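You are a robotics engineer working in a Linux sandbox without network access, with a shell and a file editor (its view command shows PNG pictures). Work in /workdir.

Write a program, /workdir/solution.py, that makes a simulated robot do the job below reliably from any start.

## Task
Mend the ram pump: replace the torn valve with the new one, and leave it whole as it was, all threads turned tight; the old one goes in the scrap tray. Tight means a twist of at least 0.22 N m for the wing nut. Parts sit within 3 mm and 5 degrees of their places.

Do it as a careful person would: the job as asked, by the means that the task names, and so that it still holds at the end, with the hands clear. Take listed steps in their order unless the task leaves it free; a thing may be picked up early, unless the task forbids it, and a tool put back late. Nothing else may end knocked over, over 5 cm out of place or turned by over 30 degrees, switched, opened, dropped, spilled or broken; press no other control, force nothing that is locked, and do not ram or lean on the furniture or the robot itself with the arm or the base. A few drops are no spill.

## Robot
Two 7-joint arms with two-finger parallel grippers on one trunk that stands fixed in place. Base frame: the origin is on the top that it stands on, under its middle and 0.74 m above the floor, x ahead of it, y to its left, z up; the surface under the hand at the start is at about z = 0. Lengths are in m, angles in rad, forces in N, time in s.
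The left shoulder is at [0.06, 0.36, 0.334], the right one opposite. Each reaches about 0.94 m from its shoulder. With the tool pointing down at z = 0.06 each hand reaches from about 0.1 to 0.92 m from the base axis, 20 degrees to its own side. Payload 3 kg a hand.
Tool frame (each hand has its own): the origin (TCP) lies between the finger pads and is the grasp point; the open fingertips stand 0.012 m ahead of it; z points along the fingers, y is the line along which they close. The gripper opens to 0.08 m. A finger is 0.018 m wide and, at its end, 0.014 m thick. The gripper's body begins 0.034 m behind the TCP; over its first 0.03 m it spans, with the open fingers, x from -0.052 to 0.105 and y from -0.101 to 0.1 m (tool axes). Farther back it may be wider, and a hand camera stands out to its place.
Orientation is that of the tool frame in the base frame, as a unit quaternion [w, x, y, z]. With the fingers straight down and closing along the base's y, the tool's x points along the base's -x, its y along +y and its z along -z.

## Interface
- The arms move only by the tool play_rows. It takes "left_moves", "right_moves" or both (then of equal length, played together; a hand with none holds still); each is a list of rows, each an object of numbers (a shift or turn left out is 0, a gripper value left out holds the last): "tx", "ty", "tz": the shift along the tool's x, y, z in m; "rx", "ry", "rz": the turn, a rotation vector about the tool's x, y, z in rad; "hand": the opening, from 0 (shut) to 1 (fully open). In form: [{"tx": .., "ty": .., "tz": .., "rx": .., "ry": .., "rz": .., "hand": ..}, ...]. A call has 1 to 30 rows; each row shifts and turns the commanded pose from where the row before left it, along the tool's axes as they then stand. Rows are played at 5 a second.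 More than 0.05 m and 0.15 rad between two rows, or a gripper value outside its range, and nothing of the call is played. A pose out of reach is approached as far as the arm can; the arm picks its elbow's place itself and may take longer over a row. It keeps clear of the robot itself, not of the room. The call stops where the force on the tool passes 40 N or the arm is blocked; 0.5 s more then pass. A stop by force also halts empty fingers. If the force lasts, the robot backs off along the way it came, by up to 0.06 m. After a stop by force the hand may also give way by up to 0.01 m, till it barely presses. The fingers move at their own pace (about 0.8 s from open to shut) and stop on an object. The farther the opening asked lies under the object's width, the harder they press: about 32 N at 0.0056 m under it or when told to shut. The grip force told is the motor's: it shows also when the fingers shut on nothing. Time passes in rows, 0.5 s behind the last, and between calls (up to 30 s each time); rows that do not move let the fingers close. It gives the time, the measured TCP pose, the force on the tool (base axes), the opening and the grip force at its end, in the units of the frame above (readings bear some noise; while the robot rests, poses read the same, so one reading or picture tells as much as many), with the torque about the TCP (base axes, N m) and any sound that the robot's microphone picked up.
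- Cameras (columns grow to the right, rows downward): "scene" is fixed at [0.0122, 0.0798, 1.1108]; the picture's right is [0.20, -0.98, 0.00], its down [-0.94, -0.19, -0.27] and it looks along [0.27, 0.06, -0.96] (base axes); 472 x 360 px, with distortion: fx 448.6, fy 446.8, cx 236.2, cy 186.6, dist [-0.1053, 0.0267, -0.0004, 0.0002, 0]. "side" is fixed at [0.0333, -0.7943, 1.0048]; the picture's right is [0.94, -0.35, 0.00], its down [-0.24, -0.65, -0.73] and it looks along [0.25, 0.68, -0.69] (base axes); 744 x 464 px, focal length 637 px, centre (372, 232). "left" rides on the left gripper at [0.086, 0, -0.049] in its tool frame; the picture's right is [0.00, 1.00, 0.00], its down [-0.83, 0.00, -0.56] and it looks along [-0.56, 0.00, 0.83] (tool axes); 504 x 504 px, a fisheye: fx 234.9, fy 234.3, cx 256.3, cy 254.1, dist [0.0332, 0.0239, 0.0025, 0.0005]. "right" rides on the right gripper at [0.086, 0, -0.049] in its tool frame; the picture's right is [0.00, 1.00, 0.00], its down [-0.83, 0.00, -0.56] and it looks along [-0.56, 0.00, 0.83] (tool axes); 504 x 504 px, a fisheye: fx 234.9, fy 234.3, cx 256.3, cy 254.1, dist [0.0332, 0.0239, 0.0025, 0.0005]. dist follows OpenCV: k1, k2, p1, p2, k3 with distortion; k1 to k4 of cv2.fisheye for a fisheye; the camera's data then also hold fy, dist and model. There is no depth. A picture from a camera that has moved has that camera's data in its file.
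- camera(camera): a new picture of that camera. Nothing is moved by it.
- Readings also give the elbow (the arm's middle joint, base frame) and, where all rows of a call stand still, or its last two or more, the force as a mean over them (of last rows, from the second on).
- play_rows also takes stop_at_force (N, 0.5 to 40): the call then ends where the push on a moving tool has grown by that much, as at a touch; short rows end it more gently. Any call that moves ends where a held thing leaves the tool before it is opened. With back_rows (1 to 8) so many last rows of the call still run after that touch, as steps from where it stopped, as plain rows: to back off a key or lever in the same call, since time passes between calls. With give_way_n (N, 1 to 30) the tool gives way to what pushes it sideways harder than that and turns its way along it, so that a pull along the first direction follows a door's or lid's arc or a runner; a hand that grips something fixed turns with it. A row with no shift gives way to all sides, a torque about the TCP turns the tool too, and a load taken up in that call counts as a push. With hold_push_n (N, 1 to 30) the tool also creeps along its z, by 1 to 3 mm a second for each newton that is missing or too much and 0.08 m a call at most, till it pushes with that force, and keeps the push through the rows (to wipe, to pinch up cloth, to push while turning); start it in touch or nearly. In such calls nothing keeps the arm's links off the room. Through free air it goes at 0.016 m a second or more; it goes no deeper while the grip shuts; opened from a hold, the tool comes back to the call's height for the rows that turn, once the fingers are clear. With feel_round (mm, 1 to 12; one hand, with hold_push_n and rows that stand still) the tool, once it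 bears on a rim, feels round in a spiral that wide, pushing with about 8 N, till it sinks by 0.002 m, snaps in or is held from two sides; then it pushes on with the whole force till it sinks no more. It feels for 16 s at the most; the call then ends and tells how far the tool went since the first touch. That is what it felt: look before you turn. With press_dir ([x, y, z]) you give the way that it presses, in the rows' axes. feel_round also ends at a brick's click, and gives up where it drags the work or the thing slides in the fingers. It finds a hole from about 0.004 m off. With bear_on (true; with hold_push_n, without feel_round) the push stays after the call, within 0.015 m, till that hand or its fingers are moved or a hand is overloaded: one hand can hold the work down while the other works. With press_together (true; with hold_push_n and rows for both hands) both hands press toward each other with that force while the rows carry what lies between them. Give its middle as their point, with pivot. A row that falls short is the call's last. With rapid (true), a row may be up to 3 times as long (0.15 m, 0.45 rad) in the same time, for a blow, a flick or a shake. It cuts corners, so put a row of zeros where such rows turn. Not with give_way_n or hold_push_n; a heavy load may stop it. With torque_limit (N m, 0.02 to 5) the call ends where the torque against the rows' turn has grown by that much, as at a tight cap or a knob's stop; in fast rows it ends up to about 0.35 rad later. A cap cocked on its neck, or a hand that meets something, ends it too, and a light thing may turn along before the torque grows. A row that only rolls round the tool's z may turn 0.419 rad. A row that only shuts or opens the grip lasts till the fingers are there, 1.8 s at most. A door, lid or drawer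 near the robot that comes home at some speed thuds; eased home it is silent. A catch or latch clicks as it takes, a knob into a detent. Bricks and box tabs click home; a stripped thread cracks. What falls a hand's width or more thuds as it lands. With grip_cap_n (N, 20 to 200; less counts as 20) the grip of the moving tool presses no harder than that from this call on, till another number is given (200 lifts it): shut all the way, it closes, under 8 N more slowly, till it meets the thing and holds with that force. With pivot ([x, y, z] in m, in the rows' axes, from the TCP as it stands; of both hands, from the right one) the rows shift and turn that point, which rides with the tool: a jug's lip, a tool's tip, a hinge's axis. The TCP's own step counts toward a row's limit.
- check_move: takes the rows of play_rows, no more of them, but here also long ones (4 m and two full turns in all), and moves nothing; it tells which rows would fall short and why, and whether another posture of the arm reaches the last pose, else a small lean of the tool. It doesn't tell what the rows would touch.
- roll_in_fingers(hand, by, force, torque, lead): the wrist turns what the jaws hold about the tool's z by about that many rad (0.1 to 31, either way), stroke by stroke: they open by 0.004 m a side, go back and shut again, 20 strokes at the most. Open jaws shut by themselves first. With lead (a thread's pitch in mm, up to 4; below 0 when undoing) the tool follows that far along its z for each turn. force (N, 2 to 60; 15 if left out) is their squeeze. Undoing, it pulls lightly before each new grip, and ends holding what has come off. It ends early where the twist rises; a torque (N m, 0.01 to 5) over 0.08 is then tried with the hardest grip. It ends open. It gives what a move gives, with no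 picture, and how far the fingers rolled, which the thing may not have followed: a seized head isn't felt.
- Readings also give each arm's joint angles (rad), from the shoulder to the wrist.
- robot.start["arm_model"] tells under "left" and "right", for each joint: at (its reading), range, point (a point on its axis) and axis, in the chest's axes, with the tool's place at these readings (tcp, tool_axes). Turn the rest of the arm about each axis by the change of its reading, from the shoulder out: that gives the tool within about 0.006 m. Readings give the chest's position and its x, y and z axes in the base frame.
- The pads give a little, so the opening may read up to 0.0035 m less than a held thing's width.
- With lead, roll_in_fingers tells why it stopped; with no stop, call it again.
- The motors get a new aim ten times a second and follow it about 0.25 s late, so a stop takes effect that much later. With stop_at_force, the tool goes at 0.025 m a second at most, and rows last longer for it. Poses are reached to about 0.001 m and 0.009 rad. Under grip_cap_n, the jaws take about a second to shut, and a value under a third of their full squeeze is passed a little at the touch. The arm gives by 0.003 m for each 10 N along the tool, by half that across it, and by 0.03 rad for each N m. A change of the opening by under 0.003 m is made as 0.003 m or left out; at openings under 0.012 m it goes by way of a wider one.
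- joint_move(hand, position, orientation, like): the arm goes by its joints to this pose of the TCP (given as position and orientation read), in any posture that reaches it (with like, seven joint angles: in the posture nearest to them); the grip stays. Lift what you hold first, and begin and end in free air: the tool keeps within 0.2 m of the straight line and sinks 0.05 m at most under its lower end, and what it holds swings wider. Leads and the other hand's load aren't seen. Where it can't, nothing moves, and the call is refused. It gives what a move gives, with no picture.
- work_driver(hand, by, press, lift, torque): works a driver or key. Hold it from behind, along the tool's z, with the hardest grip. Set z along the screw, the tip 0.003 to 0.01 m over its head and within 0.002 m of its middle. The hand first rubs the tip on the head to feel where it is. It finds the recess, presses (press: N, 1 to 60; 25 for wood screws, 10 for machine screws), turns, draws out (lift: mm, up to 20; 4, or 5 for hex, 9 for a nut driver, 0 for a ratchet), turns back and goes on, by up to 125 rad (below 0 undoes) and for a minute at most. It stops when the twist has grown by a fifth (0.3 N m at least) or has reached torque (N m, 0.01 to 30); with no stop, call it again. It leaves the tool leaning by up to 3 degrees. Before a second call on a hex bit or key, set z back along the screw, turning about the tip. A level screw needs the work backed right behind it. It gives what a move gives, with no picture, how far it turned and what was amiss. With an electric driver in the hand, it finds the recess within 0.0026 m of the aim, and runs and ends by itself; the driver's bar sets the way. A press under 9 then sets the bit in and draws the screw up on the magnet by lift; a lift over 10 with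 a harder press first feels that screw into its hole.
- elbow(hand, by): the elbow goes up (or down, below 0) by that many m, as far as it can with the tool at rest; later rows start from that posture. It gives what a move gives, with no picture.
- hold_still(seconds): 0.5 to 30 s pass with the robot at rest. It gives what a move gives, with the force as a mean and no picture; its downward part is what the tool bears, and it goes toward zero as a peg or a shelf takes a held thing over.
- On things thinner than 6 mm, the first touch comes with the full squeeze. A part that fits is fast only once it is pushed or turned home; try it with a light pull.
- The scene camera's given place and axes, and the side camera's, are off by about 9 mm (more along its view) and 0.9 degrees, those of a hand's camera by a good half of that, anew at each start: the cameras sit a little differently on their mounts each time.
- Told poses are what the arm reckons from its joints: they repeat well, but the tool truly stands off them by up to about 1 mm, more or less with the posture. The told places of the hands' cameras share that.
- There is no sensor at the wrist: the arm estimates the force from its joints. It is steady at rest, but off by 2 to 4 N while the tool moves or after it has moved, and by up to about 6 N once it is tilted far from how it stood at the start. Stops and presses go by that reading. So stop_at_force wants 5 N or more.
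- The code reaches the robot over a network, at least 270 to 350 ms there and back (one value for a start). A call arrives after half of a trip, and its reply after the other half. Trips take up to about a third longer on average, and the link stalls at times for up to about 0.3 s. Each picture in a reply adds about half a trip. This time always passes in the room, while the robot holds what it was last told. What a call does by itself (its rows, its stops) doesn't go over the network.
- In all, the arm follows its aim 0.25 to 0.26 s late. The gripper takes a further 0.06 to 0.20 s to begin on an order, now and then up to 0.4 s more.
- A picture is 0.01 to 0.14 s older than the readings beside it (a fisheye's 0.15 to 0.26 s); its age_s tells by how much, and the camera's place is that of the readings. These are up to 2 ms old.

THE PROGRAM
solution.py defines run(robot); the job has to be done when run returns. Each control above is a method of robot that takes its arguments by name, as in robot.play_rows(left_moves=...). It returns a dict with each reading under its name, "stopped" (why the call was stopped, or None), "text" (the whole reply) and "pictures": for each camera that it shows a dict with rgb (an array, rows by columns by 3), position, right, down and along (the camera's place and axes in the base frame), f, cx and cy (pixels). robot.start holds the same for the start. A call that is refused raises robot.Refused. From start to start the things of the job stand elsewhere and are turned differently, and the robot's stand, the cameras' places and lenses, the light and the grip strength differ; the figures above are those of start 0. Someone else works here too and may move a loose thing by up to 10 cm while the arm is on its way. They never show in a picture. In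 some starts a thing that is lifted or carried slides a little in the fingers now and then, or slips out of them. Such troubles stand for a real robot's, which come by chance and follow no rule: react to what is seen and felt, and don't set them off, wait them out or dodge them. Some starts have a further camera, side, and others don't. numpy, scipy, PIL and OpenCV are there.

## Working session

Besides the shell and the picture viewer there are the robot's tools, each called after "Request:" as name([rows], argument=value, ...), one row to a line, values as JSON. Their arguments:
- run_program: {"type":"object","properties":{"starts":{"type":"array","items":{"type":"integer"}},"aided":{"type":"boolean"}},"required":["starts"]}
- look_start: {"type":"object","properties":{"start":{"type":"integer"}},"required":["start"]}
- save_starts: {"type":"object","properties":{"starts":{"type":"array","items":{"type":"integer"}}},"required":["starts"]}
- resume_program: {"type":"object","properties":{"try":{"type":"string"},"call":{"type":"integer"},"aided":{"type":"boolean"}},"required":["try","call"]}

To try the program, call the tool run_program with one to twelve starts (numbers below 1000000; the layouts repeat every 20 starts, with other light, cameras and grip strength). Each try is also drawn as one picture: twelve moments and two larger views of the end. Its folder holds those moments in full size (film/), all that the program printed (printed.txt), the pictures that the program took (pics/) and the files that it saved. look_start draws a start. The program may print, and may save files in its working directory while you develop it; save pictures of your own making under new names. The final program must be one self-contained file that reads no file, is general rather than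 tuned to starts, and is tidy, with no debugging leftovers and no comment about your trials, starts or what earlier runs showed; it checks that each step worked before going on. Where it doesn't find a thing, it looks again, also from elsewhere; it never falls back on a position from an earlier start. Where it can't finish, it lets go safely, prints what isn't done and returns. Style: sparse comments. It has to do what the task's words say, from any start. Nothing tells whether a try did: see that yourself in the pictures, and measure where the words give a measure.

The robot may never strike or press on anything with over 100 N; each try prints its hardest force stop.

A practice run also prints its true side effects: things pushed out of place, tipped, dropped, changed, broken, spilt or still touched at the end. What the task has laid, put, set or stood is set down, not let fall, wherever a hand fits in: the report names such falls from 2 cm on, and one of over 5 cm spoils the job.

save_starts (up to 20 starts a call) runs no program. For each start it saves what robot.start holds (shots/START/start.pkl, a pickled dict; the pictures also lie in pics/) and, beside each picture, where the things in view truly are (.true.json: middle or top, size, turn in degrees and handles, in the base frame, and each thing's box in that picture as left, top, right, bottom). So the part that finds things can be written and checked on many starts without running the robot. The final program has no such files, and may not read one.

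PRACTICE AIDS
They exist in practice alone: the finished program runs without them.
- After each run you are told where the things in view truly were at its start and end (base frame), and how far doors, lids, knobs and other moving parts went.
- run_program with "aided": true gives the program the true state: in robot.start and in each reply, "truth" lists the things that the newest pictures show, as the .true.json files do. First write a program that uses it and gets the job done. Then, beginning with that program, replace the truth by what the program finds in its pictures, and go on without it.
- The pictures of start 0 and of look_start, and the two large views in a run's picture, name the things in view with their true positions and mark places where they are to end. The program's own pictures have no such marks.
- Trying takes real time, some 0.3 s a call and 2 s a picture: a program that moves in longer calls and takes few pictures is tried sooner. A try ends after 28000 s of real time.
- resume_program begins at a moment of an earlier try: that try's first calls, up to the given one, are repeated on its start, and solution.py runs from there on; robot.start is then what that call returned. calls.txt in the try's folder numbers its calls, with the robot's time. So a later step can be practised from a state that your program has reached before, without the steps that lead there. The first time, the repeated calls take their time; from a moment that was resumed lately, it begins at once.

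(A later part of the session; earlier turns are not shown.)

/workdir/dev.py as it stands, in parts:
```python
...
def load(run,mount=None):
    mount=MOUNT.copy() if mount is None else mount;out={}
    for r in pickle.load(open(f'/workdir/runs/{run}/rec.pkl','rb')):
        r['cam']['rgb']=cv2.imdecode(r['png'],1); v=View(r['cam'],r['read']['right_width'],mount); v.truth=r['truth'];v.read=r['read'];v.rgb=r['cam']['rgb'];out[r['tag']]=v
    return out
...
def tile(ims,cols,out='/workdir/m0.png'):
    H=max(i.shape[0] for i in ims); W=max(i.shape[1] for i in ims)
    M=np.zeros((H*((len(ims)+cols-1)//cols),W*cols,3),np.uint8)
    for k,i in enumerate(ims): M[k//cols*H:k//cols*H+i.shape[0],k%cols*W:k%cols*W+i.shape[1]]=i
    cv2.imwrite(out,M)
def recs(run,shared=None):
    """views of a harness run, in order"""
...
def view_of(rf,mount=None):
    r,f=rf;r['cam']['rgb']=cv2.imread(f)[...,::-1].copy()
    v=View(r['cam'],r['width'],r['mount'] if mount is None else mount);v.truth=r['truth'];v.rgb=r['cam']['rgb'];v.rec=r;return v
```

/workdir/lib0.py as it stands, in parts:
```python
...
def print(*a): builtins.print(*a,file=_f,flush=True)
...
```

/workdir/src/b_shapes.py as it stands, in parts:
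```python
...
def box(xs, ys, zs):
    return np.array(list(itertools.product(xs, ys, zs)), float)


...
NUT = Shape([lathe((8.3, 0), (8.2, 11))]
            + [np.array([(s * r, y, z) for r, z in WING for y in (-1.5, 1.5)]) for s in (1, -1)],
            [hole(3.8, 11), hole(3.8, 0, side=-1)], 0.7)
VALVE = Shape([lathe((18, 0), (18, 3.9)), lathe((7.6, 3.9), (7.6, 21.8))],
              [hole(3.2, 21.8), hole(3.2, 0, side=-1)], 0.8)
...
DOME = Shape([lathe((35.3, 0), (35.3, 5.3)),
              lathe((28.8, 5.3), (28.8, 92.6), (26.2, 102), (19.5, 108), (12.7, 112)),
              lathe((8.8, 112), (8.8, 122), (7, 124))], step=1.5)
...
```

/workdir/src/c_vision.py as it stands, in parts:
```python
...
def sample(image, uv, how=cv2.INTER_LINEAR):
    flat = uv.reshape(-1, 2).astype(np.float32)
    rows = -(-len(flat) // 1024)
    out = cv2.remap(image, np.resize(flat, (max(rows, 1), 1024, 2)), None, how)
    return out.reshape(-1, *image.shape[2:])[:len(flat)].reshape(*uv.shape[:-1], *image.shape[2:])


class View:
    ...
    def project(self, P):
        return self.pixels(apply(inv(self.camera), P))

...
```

```bash
cd /workdir && cat src/g_job.py
```

```text
# ---------------------------------------------------------------- the job

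PITCH = 1.25 * MM
TIGHT = 0.55
SURE = 0.42
SURVEY = (((0.32, -0.22, 0.42), 0), ((0.28, 0.08, 0.42), 0), ((0.40, 0.12, 0.42), 170), ((0.42, -0.20, 0.42), 170))
SURVEY_SHIFTS = ((0, 0, 0), (0.08, 0.05, 0.02), (0.03, -0.08, -0.03))
REST = (0.36, 0.60, 0.50)
LEANS = np.array([0, 15, -15, 30, -24, 42, 52]) * DEG


class Job:
    def __init__(self, robot):
        self.arm, self.idle = Arm(robot, 'right'), Arm(robot, 'left')
        self.nuts = [wing_nut(), wing_nut()]
        self.yoke = Part('yoke', YOKE, 'grey', (8, 50), [(13.5, 30, 50)], 21, across=0)
        self.dome = Part('air dome', DOME, 'red', (30, 50), [(92.5, 57.6, 80), (80, 57.6, 80)], 6, [(94, 0)])
        self.torn, self.fresh = valve('torn valve', 'grey', False), valve('new valve', 'red', True)
        self.tray = Part('scrap tray', TRAY, 'grey', (20, 60), across=0)
        self.parts = [*self.nuts, self.yoke, self.dome, self.torn, self.fresh]
        self.pump = self.fixed = None
        self.table = 0.0

    # ---- finding things

    def survey(self, shift):
        self.arm.rise(max(0, 0.36 - self.arm.pose[2, 3]), step=0.04)
        views = []
        for p, yaw in SURVEY:
            self.arm.move(tool_at(np.add(p, shift), yaw * DEG))
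            views.append(self.arm.look())
        return views

    def circle(self, p, height):
        """Views of a place from three sides, from this height or as near as there is room."""
        arm, room, views = self.arm, self.room(), []
        p = p + (p - arm.shoulder) * max(0.31 / apart(p, arm.shoulder) - 1, 0)
        side = 1 if arm.split(arm.pose)[6] > arm.easy_yaw(arm.pose[:3, 3]) else -1
        for turn in (80, 0, -80):
            T = tool_at((*p[:2], height), arm.easy_yaw(p) + side * turn * DEG)
            T[2, 3] = max(height, self.headroom(T, room))
            if arm.reaches(*self.route(T, room)):
                self.travel(T)
                views.append(arm.look())
        return views

    def find_pump(self):
        arm = self.arm
        self.idle.move(tool_at(self.idle.pose[:3, 3] + 0.03 * UP, 0), tool_at(REST, 0))
        for shift in SURVEY_SHIFTS:
            views = self.survey(shift)
            calibrate(views)
            red = share(views, 'red', CELLS[:, :, None] + np.arange(0.09, 0.175, 0.02)[:, None] * UP).mean(2)
            red = ndimage.gaussian_filter(red, 2)
            if red.max() < 0.3:
                continue
            spot = CELLS[np.unravel_index(red.argmax(), red.shape)]
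            for z, yaw, opening in ((0.38, 75, 0.08), (0.27, 75, 0.04), (0.27, -15, 0.02), (0.27, -105, 0.06), (0.38, -105, 0.08)):
                arm.move(tool_at(spot + z * UP, arm.easy_yaw(spot) + yaw * DEG))
                arm.grip(opening)
                views.append(arm.look())
            close = views[-4:-1]
            pump, _ = search(close, PUMP, [frame(spot, a * UP) for a in np.arange(0, 180, 4) * DEG], grid(2, 16, 16, 0),
                             lambda T: refine(close, PUMP, T, (4, 4, 3, 0, 0, 3)), blur=3, tries=2)
            pump = calibrate(views, calibrate(views, pump))
            if match(close, PUMP, pump)[0] > SURE:
                self.pump, self.table = pump, pump[2, 3]
                return views
        raise Trouble('the pump was not found')

    def take_stock(self):
        views = self.find_pump()
        places = [(-STUD_X, NUT_Z), (STUD_X, NUT_Z), (0, YOKE_Z), (0, SEAT_Z), (0, SEAT_Z), (0, SEAT_Z)]
        for part, (x, z) in zip(self.parts, places):
            part.home = self.pump @ frame((x * MM, 0, z * MM))
            if part is not self.fresh:
                part.pose, part.on_pump = part.home, True
        self.chart(views)
        for part in (self.fresh, self.tray):
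            views = views + self.hunt(part, views)
        self.chart(views)

    def near_pump(self, x, y):
        local = abs(apply(inv(self.pump), CELLS))
        return (local[..., 0] < x) & (local[..., 1] < y)

    def known(self, but=None):
        return [p for p in self.parts if p is not but and p.pose is not None and p.held is None]

    def locate(self, part, views, p):
        """Searches round p for the part in any attitude."""
        big = part.radius > 0.03
        shifts = grid(3, 27, 27, 0) if big else grid(2, 16, 16, 0)
        T, support = search(views, part.shape, part.resting((*p[:2], self.table)), shifts,
                            lambda T: refine(views, part.shape, T, (3, 3, 3, 4, 4, 4)), blur=3 if big else 1.5, tries=6)
        if tilt(T) < 6 * DEG and T[2, 3] < self.table + 2.5 * MM:
            T = refine(views, part.shape, self.standing(T), (2, 2, 0, 0, 0, 2))
        return T if support > SURE else None

    def standing(self, T):
        return frame((*T[:2, 3], self.table), heading(T) * UP)

    def seen_on_pump(self, part):
        """Looks whether the part is on its pin, ring or studs, home or not."""
        views = self.circle(part.home[:3, 3], 0.25)
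        turns = range(0, 180, 10) if part in self.nuts else [0]
        T, support = search(views, part.shape, [part.home @ spin(a * DEG) for a in turns], grid(1, 3, 3, 16) + 0.015 * UP,
                            lambda T: refine(views, part.shape, T, (1, 1, 2, 2, 2, 3)), blur=1)
        if support > SURE:
            part.pose, part.on_pump = T, True
        return part.on_pump

    def hunt(self, part, views=None):
        """Finds a thing: in the given views or round the hand, then over the whole bench. Returns close views of it."""
        here = self.arm.pose[:3, 3]
        if views is None and part.home is not None and apart(here, self.pump[:3, 3]) < 0.13 and self.seen_on_pump(part):
            return []
        hidden = self.near_pump(0.04, 0.04) | (apart(CELLS, self.arm.shoulder) > 0.85)
        for base in (self.arm.shoulder, self.idle.shoulder):
            hidden |= apart(CELLS, base - [0.06, 0, 0]) < 0.15
        for other in self.known():
            hidden |= footprint(other.shape, other.pose, 0.004) & (not other.on_pump)
        for shift in (None, *SURVEY_SHIFTS):
            views = (views or self.circle(here, 0.2)) if shift is None else self.survey(shift)
            for p in patches(views, part.tint, *part.patch, hidden)[:4]:
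                close = self.circle(p, 0.15)
                part.pose = self.locate(part, close, p) if close else None
                if part.pose is not None:
                    return close
        raise Trouble(f'the {part.name} was not found')

    def confirm(self, part, views):
        """Checks that a thing lies about where it should, and corrects its place."""
        screens = [(other.shape, other.pose) for other in self.known(part)]
        screens += [(load.shape, views[-1].tool @ load.held) for load in self.parts if load.held is not None]
        T, support = search(views, part.shape, [part.pose], grid(1, 6, 6, 0),
                            lambda T: refine(views, part.shape, T, (2, 2, 0, 0, 0, 3), screens), screens, blur=1, tries=2)
        part.pose = T if support > SURE else None
        if part.pose is None:
            raise Trouble(f'the {part.name} is not where it should be')

    # ---- moving about

    def chart(self, views):
        """Maps whatever stands about besides the loose things."""
        heights = carve(views)
        for part in (self.fresh, self.tray):
            if part.pose is not None:
                heights[footprint(part.shape, part.pose, 0.018)] = 0
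        for base in (self.arm.shoulder, self.idle.shoulder):
            heights[apart(CELLS, base) < 0.15] = 0
        # Thin tops such as a spout do not show, so whatever else stands there counts as tall.
        heights[(heights > 0.03) & (heights < 0.19) & ~self.near_pump(0.16, 0.07) & (CELLS[..., 0] > 0.1)] = 0.19
        core = self.near_pump(0.075, 0.06)
        heights[core] = np.minimum(heights[core], 0.096)
        for nut in self.nuts:
            heights[apart(CELLS, nut.home[:3, 3]) < 0.0045] = STUD_TOP * MM
        self.fixed = heights

    def heights(self, but=None):
        heights = self.fixed
        if self.tray.pose is not None:
            inside = footprint(TRAY, self.tray.pose, 0.003)
            heights = np.maximum(heights, (inside & ~ndimage.binary_erosion(inside, iterations=2)) * 0.029)
        for part in self.known(but):
            heights = np.maximum(heights, footprint(part.shape, part.pose, 0) * part.points()[:, 2].max())
        return heights

    def room(self, but=None):
        return Room(self.heights(but))

    def outline(self, T, opening):
        """Points on the hand and the wrist, and the room that each can do without."""
        hand, grace = hand_points(opening)
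        wrist = wrist_points(T, self.arm.shoulder)
        return np.vstack([apply(T, hand), wrist]), np.r_[grace, np.zeros(len(wrist))]

    def headroom(self, T, room):
        """The height from which on the hand, turned as in T, passes freely with its load."""
        points, grace = self.outline(T, self.arm.width)
        for part in self.parts:
            if part.held is not None:
                load = part.points(T @ part.held)[::20]
                points, grace = np.vstack([points, load]), np.r_[grace, np.full(len(load), 0.012)]
        points = points - T[2, 3] * UP
        levels = np.arange(0, 0.42, 0.007)
        blocked = (room.gap(points + levels[:, None, None] * UP) + grace).min(1) < 0.02
        return max(self.table + 0.05 - points[:, 2].min(), levels[blocked].max(initial=0) + 0.007)

    def route(self, goal, room):
        """The lowest free way: straight across, or out between the pump's studs."""
        here = self.arm.pose
        ways = [[goal]] + [[shifted(end, side * self.pump[:3, 1]), goal] for end in (here, goal) for side in (0.1, -0.1)
                           if apart(end[:3, 3], self.pump[:3, 3]) < 0.02 < apart(here[:3, 3], goal[:3, 3])]
        routes = []
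        for way in ways:
            poses = self.arm.path(here, way, 0.03)
            need = ndimage.maximum_filter1d([self.headroom(T, room) for T in poses], 3)
            need[[0, -1]] = np.maximum(need[[0, -1]], [here[2, 3], goal[2, 3]])
            z = np.minimum(np.maximum.accumulate(need), np.maximum.accumulate(need[::-1])[::-1])
            routes.append((z.sum() + 10 * z.max(), [shifted(T, (h - T[2, 3]) * UP) for T, h in zip(poses, z)]))
        return min(routes, key=lambda pair: pair[0])[1] + [goal]

    def travel(self, goal, within=None):
        first, *across, last = self.route(goal, self.room())
        if self.arm.miss(first) > 2 * MM:
            self.arm.move(first)
        self.arm.move(*across)
        if self.arm.miss(last) > (within or 2 * MM):
            self.arm.move(last, step=0.025, within=within)

    def choose(self, options, part):
        """Of these (tool pose, drawback), the one with the most room that the arm reaches."""
        arm, room, rated = self.arm, self.room(part), []
        for T, drawback in options:
            x = arm.split(T)
            twist = abs(x[6] - arm.easy_yaw(x[:3]))
            points, grace = self.outline(T, part.grip.opening)
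            points = points - np.array([0, 0.05, 0.1])[:, None, None] * T[:3, 2]
            gap = np.minimum(room.gap(points) + grace, points[..., 2] - self.table + 2.5 * grace).min()
            wrist = norm(points[:, -135:].mean(1) - arm.shoulder, axis=1).min()
            if gap > 2 * MM and twist < 150 * DEG:
                cost = 60 * max(0.025 - gap, 0) + 40 * max(0.24 - wrist, 0) + norm(x[3:6]) + 0.05 * twist ** 2
                rated.append((cost + drawback, T))
        for _, T in sorted(rated, key=lambda pair: pair[0])[:40]:
            if arm.reaches(*self.route(T, room), T @ frame((0, 0, -0.1))):
                return T
        raise Trouble(f'there is no room for the hand at the {part.name}')

    # ---- taking things

    def check_hold(self, part):
        """Measures how the part lies in the fingers, and whether that is straight enough to fit it."""
        view = self.arm.look()
        if view.width < 0.4 * part.grip.span:
            raise Trouble(f'the {part.name} is not in the hand')
        shape, tool = part.shape, view.tool
        if part.soft:
            squash = inv(part.held[:3, :3]) @ np.diag([1, min(1, view.width / part.grip.span), 1]) @ part.held[:3, :3]
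            shape = Shape([c @ squash for c in shape.solids], [(c @ squash, n) for c, n in shape.lines])
        T = refine([view], shape, tool @ part.held, (1, 0.5, 0.1, 0.1, 0.3, 0.1), about=tool)
        support = match([view], shape, T)[0]
        pitched = [tool @ frame(turn=(0, a * DEG, 0)) @ part.held for a in range(-48, 49, 8)]
        slid, better = search([view], shape, pitched, (grid(1.5, 9, 0, 12) + 0.006 * UP) @ tool[:3, :3].T,
                              lambda T: refine([view], shape, T, (1.5, 0.3, 1.5, 0.3, 3, 1), about=tool))
        if better > max(support + 0.08, SURE):
            T, support = slid, better
        if support > SURE:
            part.held = inv(tool) @ T
        off = apply(part.held, part.grip.height * UP)
        part.straight = support > SURE and tilt(DOWN @ part.held) < 3 * DEG and abs(off[0]) < 3 * MM and abs(off[2]) < 5 * MM
        return support, better, inv(tool) @ slid

    def close_on(self, part):
        span = part.grip.span
        self.arm.grip(span - 2.5 * MM if part.soft else 0)
        if not 0.6 * span < self.arm.width < span + 3 * MM:
            raise Trouble(f'the fingers missed the {part.name}')
        part.held = inv(self.arm.pose) @ part.pose
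        part.held[1, 3] = -part.grip.height * part.held[1, 2]

    def grasp(self, part, T):
        if self.arm.touch(T, 8) and self.arm.miss(T) > 2 * MM:
            raise Trouble(f'the fingers met something at the {part.name}')
        self.arm.move(T, within=0.4 * MM)
        self.close_on(part)

    def pump_yaw(self, part):
        """The hand's yaw for this part: clear of the studs, and easy on the wrist."""
        if part in self.nuts:
            return self.arm.easy_yaw(part.home[:3, 3]) + 90 * DEG
        yaw = heading(self.pump) - (0 if part is self.yoke else 35 * DEG)
        easy = self.arm.easy_yaw(self.pump[:3, 3])
        return easy + wrap(yaw - easy, np.pi)

    def take_off(self, part):
        arm, part.grip = self.arm, part.grips[0]
        if part in self.nuts:
            self.unscrew(part)
        else:
            T = tool_at(apply(part.pose, part.grip.height * UP), self.pump_yaw(part))
            arm.grip(part.grip.opening)
            self.travel(shifted(T, 0.035 * UP), within=0.5 * MM)
            self.grasp(part, T)
        part.on_pump = False
        arm.rise(part.lead + 0.012, step=0.005)
        self.check_hold(part)

    def holds(self, part):
        """The tool poses that grip the part as it stands or lies, each with its drawback."""
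        axis, lying = part.pose[:3, 2], tilt(part.pose) > 35 * DEG
        part.grip = part.grips[-1 if lying else 0]
        contact, ground = apply(part.pose, part.grip.height * UP), part.points()[:, 2].min()
        if part.across is None and abs(axis[2]) > np.cos(35 * DEG):
            yaws = np.arange(0, 360, 15) * DEG
        else:
            yaws = (np.arctan2(axis[1], axis[0]) if lying else heading(part.pose) + part.across * DEG) + np.array([0, np.pi])
        for yaw, lean in itertools.product(yaws, LEANS):
            dip = (12 * np.cos(lean) + 9 * abs(np.sin(lean))) * MM
            T = tool_at((*contact[:2], max(contact[2] - 0.012, ground + 1.3 * MM) + dip), yaw, lean)
            held = inv(T) @ part.pose
            if lying:
                # The hand can lean farther with its camera up than down to stand the part up.
                yield T, 3 * max(tilt(DOWN @ held) - (LEANS.max() if held[0, 2] > 0 else -LEANS.min()), 0)
            else:
                yield T, 0 if part.last_hold is None else 0.4 * min(norm(rotvec(inv(held) @ part.last_hold)), 1)

    def pick_up(self, part):
        arm, views = self.arm, []
        hold = inv(part.pose) @ self.choose(list(self.holds(part)), part)
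        arm.grip(part.grip.opening)
        self.travel(part.pose @ hold @ frame((0, 0, -0.1)))
        for back in (0.1, 0.045):
            arm.move(part.pose @ hold @ frame((0, 0, -back)))
            views.append(arm.look())
            self.confirm(part, views)
        self.grasp(part, part.pose @ hold)
        arm.rise(0.025, step=0.005)
        self.check_hold(part)

    # ---- putting things down

    def upright(self, part, place, yaw):
        """The tool pose that stands the held part at this place with the hand at this yaw."""
        T = tool_at((0, 0, 0), yaw)
        T = frame(turn=swing((T @ part.held)[:3, 2], UP)) @ T
        return shifted(T, place - (T @ part.held)[:3, 3])

    def underside(self, part, T):
        low = foot(part.points(T @ part.held))
        low[2] = min(low[2], apply(T, hand_points(self.arm.width)[0])[:, 2].min())
        return low

    def stances(self, part, place):
        """Tool poses that bring the held part down on this place."""
        for yaw in np.arange(0, 360, 15) * DEG:
            for T in [self.upright(part, place, yaw)] + [tool_at(place, yaw, lean) for lean in LEANS[1:]]:
                yield shifted(T, place - self.underside(part, T))

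    def parking(self, part):
        """Two free places with room for the hand, not far from it and the pump, each with its cost."""
        heights, others = self.heights(part), [p for p in (*self.known(part), self.tray) if p.pose is not None]
        if self.tray in others:
            heights = np.maximum(heights, footprint(TRAY, self.tray.pose, 0) * 0.029)
        if part is not self.dome and self.dome.on_pump:
            heights = np.maximum(heights, (apart(CELLS, next(self.parking(self.dome))[0]) < self.dome.radius) * 0.124)
        low, tall = (ndimage.distance_transform_edt(heights <= h) * CELL for h in (0.005, 0.05))
        lacks = [0.13 - tall, part.radius + 0.05 - low, 0 * low]
        lacks += [0.15 - apart(CELLS, other.pose[:3, 3]) for other in others if part is self.dome]
        cost = np.max(lacks, axis=0) + 0.04 * (apart(CELLS, self.pump[:3, 3]) + apart(CELLS, self.arm.pose[:3, 3]))
        reach, (x, y, _) = apart(CELLS, self.arm.shoulder), np.moveaxis(CELLS, 2, 0)
        cost[(reach < 0.34) | (reach > 0.7) | (x < 0.17) | (x > 0.6) | (y < -0.42) | (apart(CELLS, self.idle.shoulder) < 0.28)] = 9
        for _ in range(2):
            place = CELLS[np.unravel_index(cost.argmin(), cost.shape)]
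            yield place + self.table * UP, cost.min()
            cost[apart(CELLS, place) < 0.12] = 9

    def let_go(self, part):
        part.pose, part.last_hold, part.held = self.arm.pose @ part.held, part.held, None
        self.arm.grip(part.grip.opening)

    def set_down(self, part, goal):
        arm, ground = self.arm, self.underside(part, goal)[2]
        self.check_hold(part)
        for _ in range(3):
            arm.touch(shifted(goal, -0.008 * UP), 6, 3 * MM)
            if self.underside(part, arm.pose)[2] < ground + 3 * MM:
                break
        self.let_go(part)
        arm.move(arm.pose @ frame((0, 0, -0.05)), step=0.02)
        part.pose = frame((*part.pose[:2, 3], ground), heading(part.pose) * UP)
        self.confirm(part, [arm.look()])

    def park(self, part):
        goal = self.choose([(T, 3 * tilt(T @ part.held) + 30 * cost) for place, cost in self.parking(part)
                            for T in self.stances(part, place)], part)
        self.travel(shifted(goal, 0.03 * UP))
        self.set_down(part, goal)

    def discard(self, part):
        tray = self.tray
        if tray.pose is None:
            self.hunt(tray)
        hold = inv(tray.pose) @ self.choose([(T, 4 * abs(x)) for x in (0, -0.025, 0.025)
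                                             for T in self.stances(part, apply(tray.pose, (x, 0, 0.004)))], part)
        for height in (0.09, 0.04):
            self.travel(shifted(tray.pose @ hold, height * UP))
            self.confirm(tray, [self.arm.look()])
        self.set_down(part, tray.pose @ hold)

    def lower_home(self, part):
        """Brings the held part onto its pin, ring or studs, as far down as it slides."""
        arm = self.arm
        place = part.home[:3, 3] + (7.5 * MM * UP if part in self.nuts else 0)

        def goal():
            return self.upright(part, place, self.pump_yaw(part))
        self.travel(shifted(goal(), (part.lead + 0.012) * UP), within=0.5 * MM)
        self.check_hold(part)
        if not part.straight:
            raise Trouble(f'the {part.name} has slid in the fingers')
        arm.move(shifted(goal(), (part.lead + 0.003) * UP), within=0.25 * MM)
        arm.touch(shifted(goal(), -0.004 * UP), 7, 2 * MM)
        if arm.pose[2, 3] - goal()[2, 3] > 1.5 * MM:
            arm.play([{}] * 5, hold_push_n=8, feel_round=3)
        if abs(arm.pose[2, 3] - goal()[2, 3]) > 1.5 * MM:
            raise Trouble(f'the {part.name} did not go home')

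    def fit(self, part):
        if not part.straight:
            return self.park(part)
        self.lower_home(part)
        if part in self.nuts:
            return self.screw(part)
        self.let_go(part)
        part.pose, part.on_pump = part.home, True
        self.arm.rise(0.04, step=0.02)
        self.confirm(part, [self.arm.look()])

    # ---- the wing nuts

    def see_nut(self, nut, spread=15):
        """Measures the height and turn of a nut on its stud."""
        view = self.arm.look()
        poses = [nut.pose @ spin(a * DEG) for a in np.arange(-spread, spread + 1, 5)]
        T, support = search([view], NUT, poses, grid(0.5, 0, 0, 2),
                            lambda T: refine([view], NUT, T, (0.1, 0.1, 1, 0, 0, 4)), blur=1, tries=2)
        if support < SURE:
            raise Trouble('a wing nut is not on its stud')
        nut.pose = frame((*nut.home[:2, 3], T[2, 3]), heading(T) * UP)
        return T[2, 3] - nut.home[2, 3]

    def roll(self, angle, pace=0.4):
        n = int(abs(angle) / pace) + 1
        return [dict(rz=float(-angle / n))] * n

    def face_nut(self, nut, way, across):
        """Turns the open hand to a yaw from which it can turn the nut this way; returns how far it can."""
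        arm = self.arm
        easy = arm.easy_yaw(nut.home[:3, 3])
        yaw = easy - way * 65 * DEG + wrap(heading(nut.pose) + across - easy + way * 65 * DEG, np.pi)
        if abs(yaw - arm.split(arm.pose)[6]) > 8 * DEG:
            arm.must(self.roll(yaw - arm.split(arm.pose)[6]))
        arm.move(tool_at(nut.pose[:3, 3] + nut.grip.height * UP, yaw), within=0.6 * MM)
        return easy + way * 90 * DEG - yaw

    def stroke(self, nut, way):
        turn = self.face_nut(nut, way, 90 * DEG)
        self.close_on(nut)
        self.turn_held(nut, turn)

    def turn_held(self, nut, turn, press=0.0):
        rise = turn / (2 * np.pi) * PITCH
        self.arm.must([dict(tz=float(press - rise / 2))] + self.roll(turn))
        nut.pose = shifted(nut.pose @ spin(turn), rise * UP)

    def is_free(self):
        z = self.arm.pose[2, 3]
        self.arm.must([dict(tz=-3 * MM)])
        return self.arm.pose[2, 3] - z > 1.6 * MM

    def release_nut(self, nut):
        nut.held = None
        self.arm.grip(nut.grip.opening)

    def wrench(self, nut, way, turn=None):
        """Turns the nut with the fingers against its wings; tells whether it came up tight."""
        arm = self.arm
        room = self.face_nut(nut, way, 0)
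        start, slack = arm.split(arm.pose)[6], way * 47 * DEG
        arm.grip(0.025)
        arm.must(self.roll(0.7 * slack))
        rest = 0.3 * slack + (room if turn is None else turn)
        tight = arm.play(self.roll(rest, 0.11), torque_limit=TIGHT if way < 0 else 1.2)
        turned = arm.split(arm.pose)[6] - start - slack
        twist = arm.read('moment')[2]
        arm.must(self.roll(-0.4 * slack))
        twist -= arm.read('moment')[2]
        arm.grip(nut.grip.opening)
        nut.pose = shifted(nut.pose @ spin(turned), turned / (2 * np.pi) * PITCH * UP)
        return bool(tight) and twist > 0.7 * TIGHT

    def reach_nut(self, nut):
        arm, nut.grip = self.arm, nut.grips[0]
        arm.grip(nut.grip.opening)
        easy = arm.easy_yaw(nut.home[:3, 3])
        self.travel(tool_at(nut.home[:3, 3] + 0.06 * UP, easy + wrap(heading(nut.pose) + 90 * DEG - easy, np.pi)))
        height = self.see_nut(nut, 90)
        arm.move(tool_at(nut.pose[:3, 3] + nut.grip.height * UP, arm.split(arm.pose)[6]), step=0.015)
        return height

    def unscrew(self, nut):
        if self.reach_nut(nut) < 1 * MM:
            self.wrench(nut, 1, 60 * DEG)
        for _ in range(24):
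            self.face_nut(nut, 1, 90 * DEG)
            height = self.see_nut(nut)
            self.stroke(nut, 1)
            if height > 4.5 * MM and self.is_free():
                return
            self.release_nut(nut)
        raise Trouble('a wing nut does not come off')

    def screw(self, nut):
        nut.pose = self.arm.pose @ nut.held
        self.turn_held(nut, -np.pi, 0.5 * MM)
        if self.is_free():
            raise Trouble('a wing nut did not take the thread')
        nut.on_pump = True
        for _ in range(24):
            self.release_nut(nut)
            self.face_nut(nut, -1, 90 * DEG)
            if self.see_nut(nut) < 1.1 * MM:
                return
            self.stroke(nut, -1)
        raise Trouble('a wing nut does not run down')

    def tighten(self, nut):
        self.reach_nut(nut)
        if not any(self.wrench(nut, -1) for _ in range(6)):
            raise Trouble('a wing nut does not come tight')
        self.face_nut(nut, -1, 90 * DEG)
        return self.see_nut(nut) < 1 * MM

    # ---- the whole of it

    def aside(self, part):
        return not part.on_pump and apart(part.pose[:3, 3], self.pump[:3, 3]) > 0.1

    def scrapped(self, part):
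        if self.tray.pose is None:
            return False
        return (abs(apply(inv(self.tray.pose), foot(part.points()))) < [0.055, 0.04, 0.01]).all()

    def fitted(self, part):
        if not part.on_pump or norm((part.pose - part.home)[:3, 3]) > 2 * MM or tilt(part.pose) > 3 * DEG:
            return False
        return part not in self.nuts or self.tighten(part)

    def recover(self, part):
        """After a mishap: keeps the part if it is still in the hand, else backs away to look for it."""
        arm = self.arm
        if part.held is not None and not part.on_pump and arm.width > 0.4 * part.grip.span:
            if not arm.touch(shifted(arm.pose, 0.03 * UP), 15):
                return self.check_hold(part)
        part.pose = part.held = None
        part.on_pump = False
        if part.grip is not None:
            arm.grip(max(part.grip.opening, min(arm.width, FULL_OPENING)))
        arm.move(arm.pose @ frame((0, 0, -0.04)), step=0.02)

    def handle(self, part, deliver, done):
        """Fetches the part from wherever it is and delivers it, until that is done."""
        for _ in range(36):
            try:
                if part.held is not None:
                    deliver(part)
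                elif part.pose is None:
                    self.hunt(part)
                elif done(part):
                    return
                elif part.on_pump:
                    self.take_off(part)
                else:
                    self.pick_up(part)
            except Trouble as trouble:
                print('Trying again:', trouble)
                self.recover(part)
        raise Trouble(f'the {part.name} keeps going wrong')

    def mend(self):
        self.take_stock()
        for part in (*self.nuts, self.yoke, self.dome):
            self.handle(part, self.park, self.aside)
        self.handle(self.torn, self.discard, self.scrapped)
        for part in (self.fresh, self.dome, self.yoke, *self.nuts, self.nuts[0]):
            self.handle(part, self.fit, self.fitted)
        self.arm.rise(0.1, step=0.04)
        self.arm.look()


def run(robot):
    try:
        Job(robot).mend()
    except Trouble as trouble:
        print('Not done:', trouble)
```

View /workdir/start0/pics/000_scene.png

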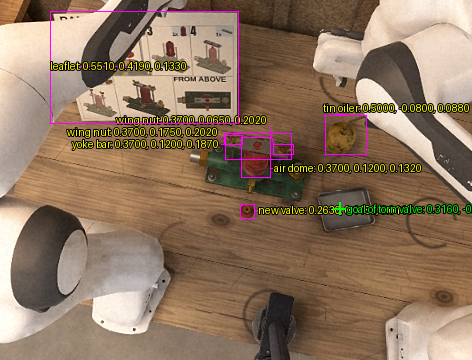

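View /workdir/start0/pics/000_side.png

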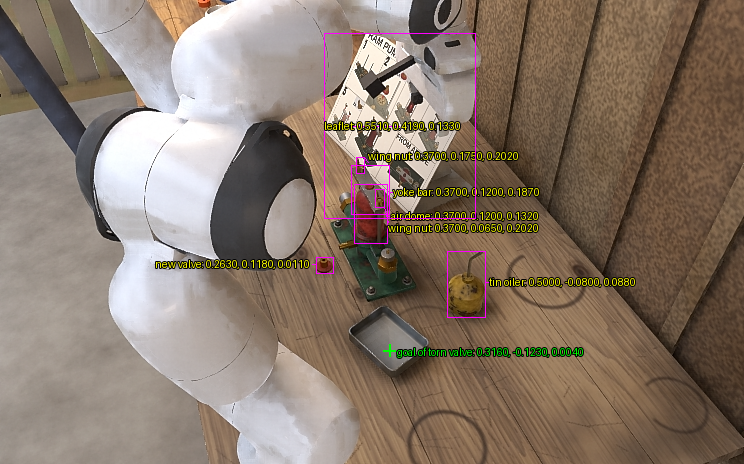

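```bash
cd /workdir && cat t8.py t9.py t10.py; ls runs; ls runs/019*1 | head -50; nproc; free -g
```

```text
from dev import *
R=recs('019_start6'); ref=[view_of(r,R[20][0]['mount']) for r in R[:4]]
new=[]
for v in ref:
    c=[r for r in R[30:] if norm(np.array(r[0]['cam']['position'])-v.tool[:3,3]-v.tool[:3,:3]@MOUNT[:3,3])<0.005]
    new.append(view_of(c[0])); print(len(c),(new[-1].tool[:3,3]-v.tool[:3,3])*1e3,rotvec(inv(v.tool)@new[-1].tool)/DEG)
ims=[]
for a,b in zip(ref,new):
    k=np.ones((3,3)); f=b.features*np.median(a.features[...,0][a.open]/b.features[...,0][a.open])
    d=norm(np.maximum(0,np.maximum(f-cv2.dilate(a.features,k),cv2.erode(a.features,k)-f)),axis=2)
    print(np.percentile(d[a.open],[50,90,99]))
    b.tints['new']=np.clip(d/0.06,0,1)*b.inside
    ims.append(np.dstack([b.tints['new']*255]*3).astype(np.uint8)[:400])
print(patches(new,'new',0.008,0.018,np.zeros(CELLS.shape[:2],bool))[:8])
tile([cv2.resize(i,None,fx=.66,fy=.66,interpolation=cv2.INTER_AREA) for i in ims],4)
from dev import *
np.set_printoptions(precision=0,suppress=True,linewidth=220)
class Fake:
    def __init__(s,n): s.start=pickle.load(open(f'shots/{n}/start.pkl','rb'))
    def check_move(s,**k): assert len(k['right_moves'])<=30; return {}
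def setpose(j,T,w):
    j.arm.state=dict(j.arm.state,right_position=T[:3,3],right_orientation=np.roll(Rotation.from_matrix(T[:3,:3]).as_quat(),1),right_width=w)
def job(run,n):
    R=recs(run); m=MOUNT.copy(); V=[view_of(r,m) for r in R[:9]]; calibrate(V)
    tr={t['name']:t for v in V for t in v.truth}
    j=Job(Fake(n)); p=frame((*pos(tr['air dome'])[:2],0),(0,0,np.pi/2)); p=calibrate(V,calibrate(V,p))
    j.find_pump=lambda:(setattr(j,'pump',p),V)[1]
    def hunt(part,views):
        for q in patches(views,part.tint,*part.patch,j.near_pump(.04,.04))[:3]:
            t0=time.time();part.pose=j.locate(part,views[:3],q)
            if part.pose is not None: print(part.name,part.pose[:3,3]*1e3,'%.1fs'%(time.time()-t0)); return []
    j.hunt=hunt; j.take_stock(); return j
if __name__=='__main__':
  ims=[]
  for run,n in (('016_start0',0),('016_start9',9),('016_start11',11)):
    j=job(run,n)
    for part in (*j.nuts,j.yoke,j.dome,j.torn):
        part.grip=part.grips[0]; T=tool_at(apply(part.pose,part.grip.height*UP),j.pump_yaw(part)); part.held=inv(T)@part.pose; part.on_pump=False
        setpose(j,shifted(T,(part.lead+.012+(.0075 if part in j.nuts else 0))*UP),part.grip.span); t0=time.time()
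        if part is j.torn: opts=[(T,4*abs(x)) for x in (0,-.025,.025) for T in j.stances(part,apply(j.tray.pose,(x,0,.004)))]
        else: opts=[(T,3*tilt(T@part.held)+10*c) for pl,c in j.parking(part) for T in j.stances(part,pl)]
        g=j.choose(opts,part); r=j.route(shifted(g,.03*UP),j.room())
        print(part.name,j.arm.split(g)*np.r_[1e3,1e3,1e3,[1/DEG]*4],'z',np.array([T[2,3] for T in r])*1e3,'%.1fs'%(time.time()-t0))
        part.pose=g@part.held;part.held=None
    h=j.heights(); ims.append(cv2.resize(cv2.applyColorMap((np.clip(h/.28,0,1)**.5*255).astype(np.uint8)[::-1,::-1],cv2.COLORMAP_TURBO),None,fx=2.5,fy=2.5,interpolation=0))
  tile(ims,3)
from dev import *
np.set_printoptions(precision=1,suppress=True)
R=recs('019_start4')
def V(n): return view_of(min(R,key=lambda r:abs(r[0]['n']-n)))
P=V(42).rec['pump']
if P[1,0]>0: P=P@spin(np.pi)
vs=[V(n) for n in (22,26,30,38,42,46,50,55,64,500)]
def along_x(c,z): return c[:,[2,1,0]]+z*UP
def along_y(c,z): return c[:,[0,2,1]]+z*UP
def fit(name,sh,p,reach):
    T,q=search(vs,sh,[P@frame(np.array(p)*MM)],grid(2,*reach),lambda T:refine(vs,sh,T,(2,2,2,0,0,0)),blur=1)
    print(name,(inv(P)@T)[:3,3]*1e3,round(q,2))
fit('washer',Shape([],[hole(8.5,0)]),(-104,-39,14),(10,2,6))
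fit('plate end',Shape([],[([(0,-44,0),(0,-22,0)],UP),([(0,44,0),(0,22,0)],UP)]),(-118,0,9),(0,14,0))
S=Shape([box((-120,130),(-55,55),(0,10)), along_x(lathe((18,-130),(18,102)),30), along_x(lathe((21,-142),(21,-130)),30),along_x(lathe((14,-160),(14,-142)),30), lathe((40,58.5),(40,70)), box((-67,67),(-12,12),(58,70)),
  lathe((22,60),(22,80),x=102), lathe((14,88),(14,99),x=102), along_y(lathe((6,-70),(6,-30)),45)]+[lathe((7,12),(7,24),x=x)+[0,y,0] for x in (-104,114) for y in (-39,39)],step=3)
tile([draw(v,[(S,P,None)],apply(P,(0.0,0,0.04)),(165,100),2,1.3) for v in (vs[3],vs[6])],2)
002_start0
003_start0
004_start0
005_start0
006_start0
007_start0
008_start0
009_start0
010_start0
012_start0
012_start11
012_start13
012_start2
012_start7
012_start9
013_start10
014_start7
015_start101
015_start103
015_start104
015_start105
015_start106
015_start108
015_start110
015_start112
015_start114
015_start115
015_start117
015_start118
016_start0
016_start11
016_start9
017_start0
018_start0
019_start1
019_start10
019_start11
019_start2
019_start3
019_start4
019_start5
019_start6
019_start8
019_start9
runs/019_start1:
calls.txt
film
film.png
log.txt
pics
printed.txt
rec.bin
solution.py
state_214.pkl
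state_224.pkl
state_34.pkl
state_365.pkl
state_375.pkl
state_388.pkl
state_399.pkl
state_414.pkl
state_425.pkl
state_435.pkl
state_451.pkl
state_46.pkl
state_469.pkl
state_485.pkl
state_504.pkl
state_506.pkl
state_508.pkl
state_533.pkl
state_535.pkl
state_560.pkl
state_562.pkl
state_58.pkl
state_588.pkl
state_590.pkl
state_617.pkl

runs/019_start11:
calls.txt
film
film.png
log.txt
pics
printed.txt
rec.bin
solution.py
state_201.pkl
state_211.pkl
state_34.pkl
state_361.pkl
state_371.pkl
state_385.pkl
2
               total        used        free      shared  buff/cache   available
Mem:               3           0           3           0           0           3
Swap:              0           0           0
```

```bash
cd /workdir && grep -h "TROUBLE" runs/019_*/log.txt | sed 's/^ *[0-9]* *[0-9]* *//' | cut -c1-170 | sort | uniq -c | sort -rn | awk 'NR<=14'; grep -h -A8 "pick_up new valve" runs/019_start{1,2}/log.txt | grep -E "close_on|check_hold" | cut -c1-200; python3 - <<'E'
import json,glob
d=json.load(open('shots/0/pics/000_scene.true.json')) if glob.glob('shots/0/pics/000_scene.true.json') else json.load(open(glob.glob('shots/0/*/*scene*.true.json')[0]))
print([ (t['name']) for t in (d if isinstance(d,list) else d['things'])])
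E
```

```text
      1 !! TROUBLE in tighten : a wing nut does not come tight | q0.70 tool (371.0 14.6 205.4 y157 t179.6) w 0.0561
      1 !! TROUBLE in tighten : a wing nut does not come tight | q0.69 tool (371.1 13.9 205.3 y157 t179.7) w 0.0561
      1 !! TROUBLE in tighten : a wing nut does not come tight | q0.69 tool (370.1 15.3 204.9 y157 t179.7) w 0.0561
      1 !! TROUBLE in tighten : a wing nut does not come tight | q0.69 tool (320.4 15.0 204.2 y162 t179.7) w 0.056
      1 !! TROUBLE in tighten : a wing nut does not come tight | q0.69 tool (320.2 -34.8 204.7 y158 t179.8) w 0.0559
      1 !! TROUBLE in tighten : a wing nut does not come tight | q0.69 tool (320.1 -35.0 204.8 y158 t179.7) w 0.0559
      1 !! TROUBLE in tighten : a wing nut does not come tight | q0.69 tool (319.9 -35.3 205.3 y158 t179.8) w 0.0557
      1 !! TROUBLE in tighten : a wing nut does not come tight | q0.68 tool (320.0 -35.2 205.9 y157 t180.0) w 0.0557
      1 !! TROUBLE in tighten : a wing nut does not come tight | q0.64 tool (320.3 15.1 204.4 y162 t179.7) w 0.0564
      1 !! TROUBLE in tighten : a wing nut does not come tight | q0.63 tool (320.6 14.9 204.4 y162 t179.6) w 0.056
      1 !! TROUBLE in tighten : a wing nut does not come tight | q0.63 tool (319.6 15.3 204.2 y162 t179.6) w 0.0557
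      1 !! TROUBLE in tighten : a wing nut does not come tight | q0.62 tool (321.1 15.3 204.5 y162 t179.8) w 0.056
      1 !! TROUBLE in take_off : a move was stopped: stopped in row 6 (right hand): the force on the tool passed its limit at 40 N (the readings are from after the | q0.67 tool (
      1 !! TROUBLE in park : a move was stopped: stopped in row 7 (right hand): the held thing left the tool; the commanded pose is now the measured one | q0.70 tool (282.2 52.2 
 466  682   close_on held(0.5 -0.1 20.4 lean -0.0 0.3) w13.7 g6 F[0.  0.8 0.9]
 469  685   check_hold held(0.1 -0.0 20.4 lean -0.0 0.3) q0.69 alt 0.69 held(-0.3 -0.1 20.7 lean -0.5 0.2) ok w13.5 TRUE-est [-0.5 -0.6  0.2] tilt 0/0
 475  693   check_hold held(0.3 0.0 20.4 lean -0.0 0.2) q0.71 alt 0.69 held(0.7 -0.0 20.0 lean 0.9 0.2) ok w13.1 TRUE-est [-0.4 -0.5  0.2] tilt 1/0
 484  695   close_on held(-0.4 -0.1 19.9 lean -0.1 0.1) w12.6 g14 F[ 0.8 -1.8 -0.4]
 487  698   check_hold held(-1.1 -0.2 19.9 lean 0.0 0.2) q0.61 alt 0.63 held(-2.8 -0.1 20.5 lean 2.4 0.2) ok w13.6 TRUE-est [ 0.4 -1.3 -0.3] tilt 0/0
 493  707   check_hold held(-1.5 -0.2 19.9 lean 0.0 0.2) q0.66 alt 0.67 held(-2.8 -0.1 20.6 lean 1.2 0.1) ok w13.6 TRUE-est [-2.7 -1.2 -0.4] tilt 1/0
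['new valve', 'air dome', 'yoke bar', 'wing nut', 'wing nut', 'ram scrap', 'leaflet', 'tin oiler']
```

```bash
cd /workdir && cat > t11.py <<'E'
from dev import *
ims=[]
for run in ('019_start1','019_start6','019_start9'):
    R=recs(run); V=[view_of(r,R[20][0]['mount']) for r in R[:4]]
    P=box(np.arange(1.0,-0.2,-0.004),np.arange(0.8,-0.8,-0.004),[0]).reshape(300,400,3)
    im=np.zeros((300,400,3),np.float32);w=np.zeros((300,400),np.float32)
    for v in V:
        uv=v.project(P);m=sample(v.open.astype(np.float32),uv);im+=sample(v.rgb.astype(np.float32),uv)*m[...,None];w+=m
    im=(im/np.maximum(w,1)[...,None]*1.3).clip(0,255).astype(np.uint8)[...,::-1].copy()
    for x in (0,.7,.8,.9): im[int((1-x)/.004),::4]=(255,255,0)
    for y in (-.54,.54): im[::4,int((.8-y)/.004)]=(255,255,0)
    ims.append(im)
tile(ims,3)
E
python3 t11.py
```

```text
(no output)
```

View /workdir/m0.png

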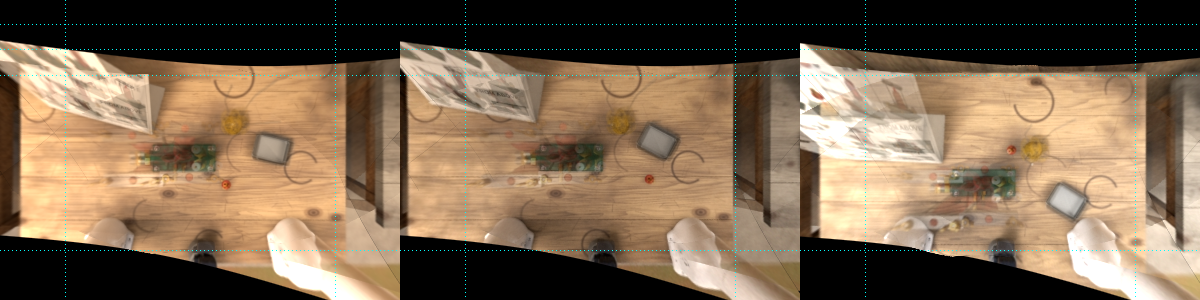

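```bash
cd /workdir && grep -B4 -A3 "TROUBLE in take_off : a move" runs/019_*/log.txt | cut -c1-230; grep -h "TROUBLE.*left the tool" runs/019_*/log.txt | sed 's/stopped in.*measured one//' | cut -c1-150; cat > t12.py <<'E'
from dev import *
for name,S in (('nut',NUT),('valve',VALVE),('dome',DOME)):
    v=[ConvexHull(c).volume for c in S.solids]; c=np.average([(c.max(0)+c.min(0))/2 for c in S.solids],axis=0,weights=v)
    P=np.vstack(S.solids); out=set()
    for e in ConvexHull(P).equations:
        d=-(e[:3]@c+e[3]); q=c+d*e[:3]
        if (ConvexHull(P).equations@np.r_[q,1]).max()<1e-6: out.add((round(np.degrees(np.arccos(-e[2]))),round(np.degrees(np.arctan2(abs(e[1]),abs(e[0])))) if name=='nut' else 0,round(d,1)))
    print(name,c,sorted(out))
E
python3 t12.py
```

```text
runs/019_start2/log.txt-1190 1731   see_nut h-2.53 y-175.3 q0.67 TRUE-est [-1.1  0.3 -0.4] tilt 0/0
runs/019_start2/log.txt-1197 1743   . {'torque_limit': 1.2} z204.6 F [0.3, -1.9, 2.2] Mz 0.15 w 0.0252 
runs/019_start2/log.txt-1199 1745   wrench False y-115.0 Mz -0.02
runs/019_start2/log.txt-1200 1747   . {} z204.7 F [0.3, -2.1, 1.4] Mz 0.06 w 0.0561 stops so far: 1, the hardest at 40 N | stopped in row 6 (right hand): the force on the tool passed its limit at 40 N (the readings are from after 
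runs/019_start2/log.txt:1200 1747   !! TROUBLE in take_off : a move was stopped: stopped in row 6 (right hand): the force on the tool passed its limit at 40 N (the readings are from after the | q0.67 tool (370.2 14.4 204.6 y-170 t
runs/019_start2/log.txt-1200 1747  > recover wing nut
runs/019_start2/log.txt-1202 1750  > hunt wing nut
runs/019_start2/log.txt-1214 1762   seen_on_pump True q0.69
 506  740   !! TROUBLE in lower_home : a move was stopped:  | q0.68 tool (540.3 30.2 142.2 y-91 t179.7) w 0.0
 392  559   !! TROUBLE in park : a move was stopped:  | q0.75 tool (336.7 69.1 216.7 y-100 t179.5) w 0.0
 203  292   !! TROUBLE in park : a move was stopped:  | q0.70 tool (282.2 52.2 183.2 y-44 t179.8) w 0.0
nut [0.   0.   7.17] [(0, 0, np.float64(7.2)), (52, 37, np.float64(10.9)), (52, 38, np.float64(10.9)), (91, 70, np.float64(8.2)), (91, 83, np.float64(8.2)), (124, 90, np.float64(9.0)), (180, 0, np.float64(13.8))]
valve [0.   0.   6.86] [(0, 0, np.float64(6.9)), (120, 0, np.float64(14.0)), (180, 0, np.float64(14.9))]
dome [ 0.    0.   55.18] [(0, 0, np.float64(55.2)), (94, 0, np.float64(31.4)), (180, 0, np.float64(68.8))]
```

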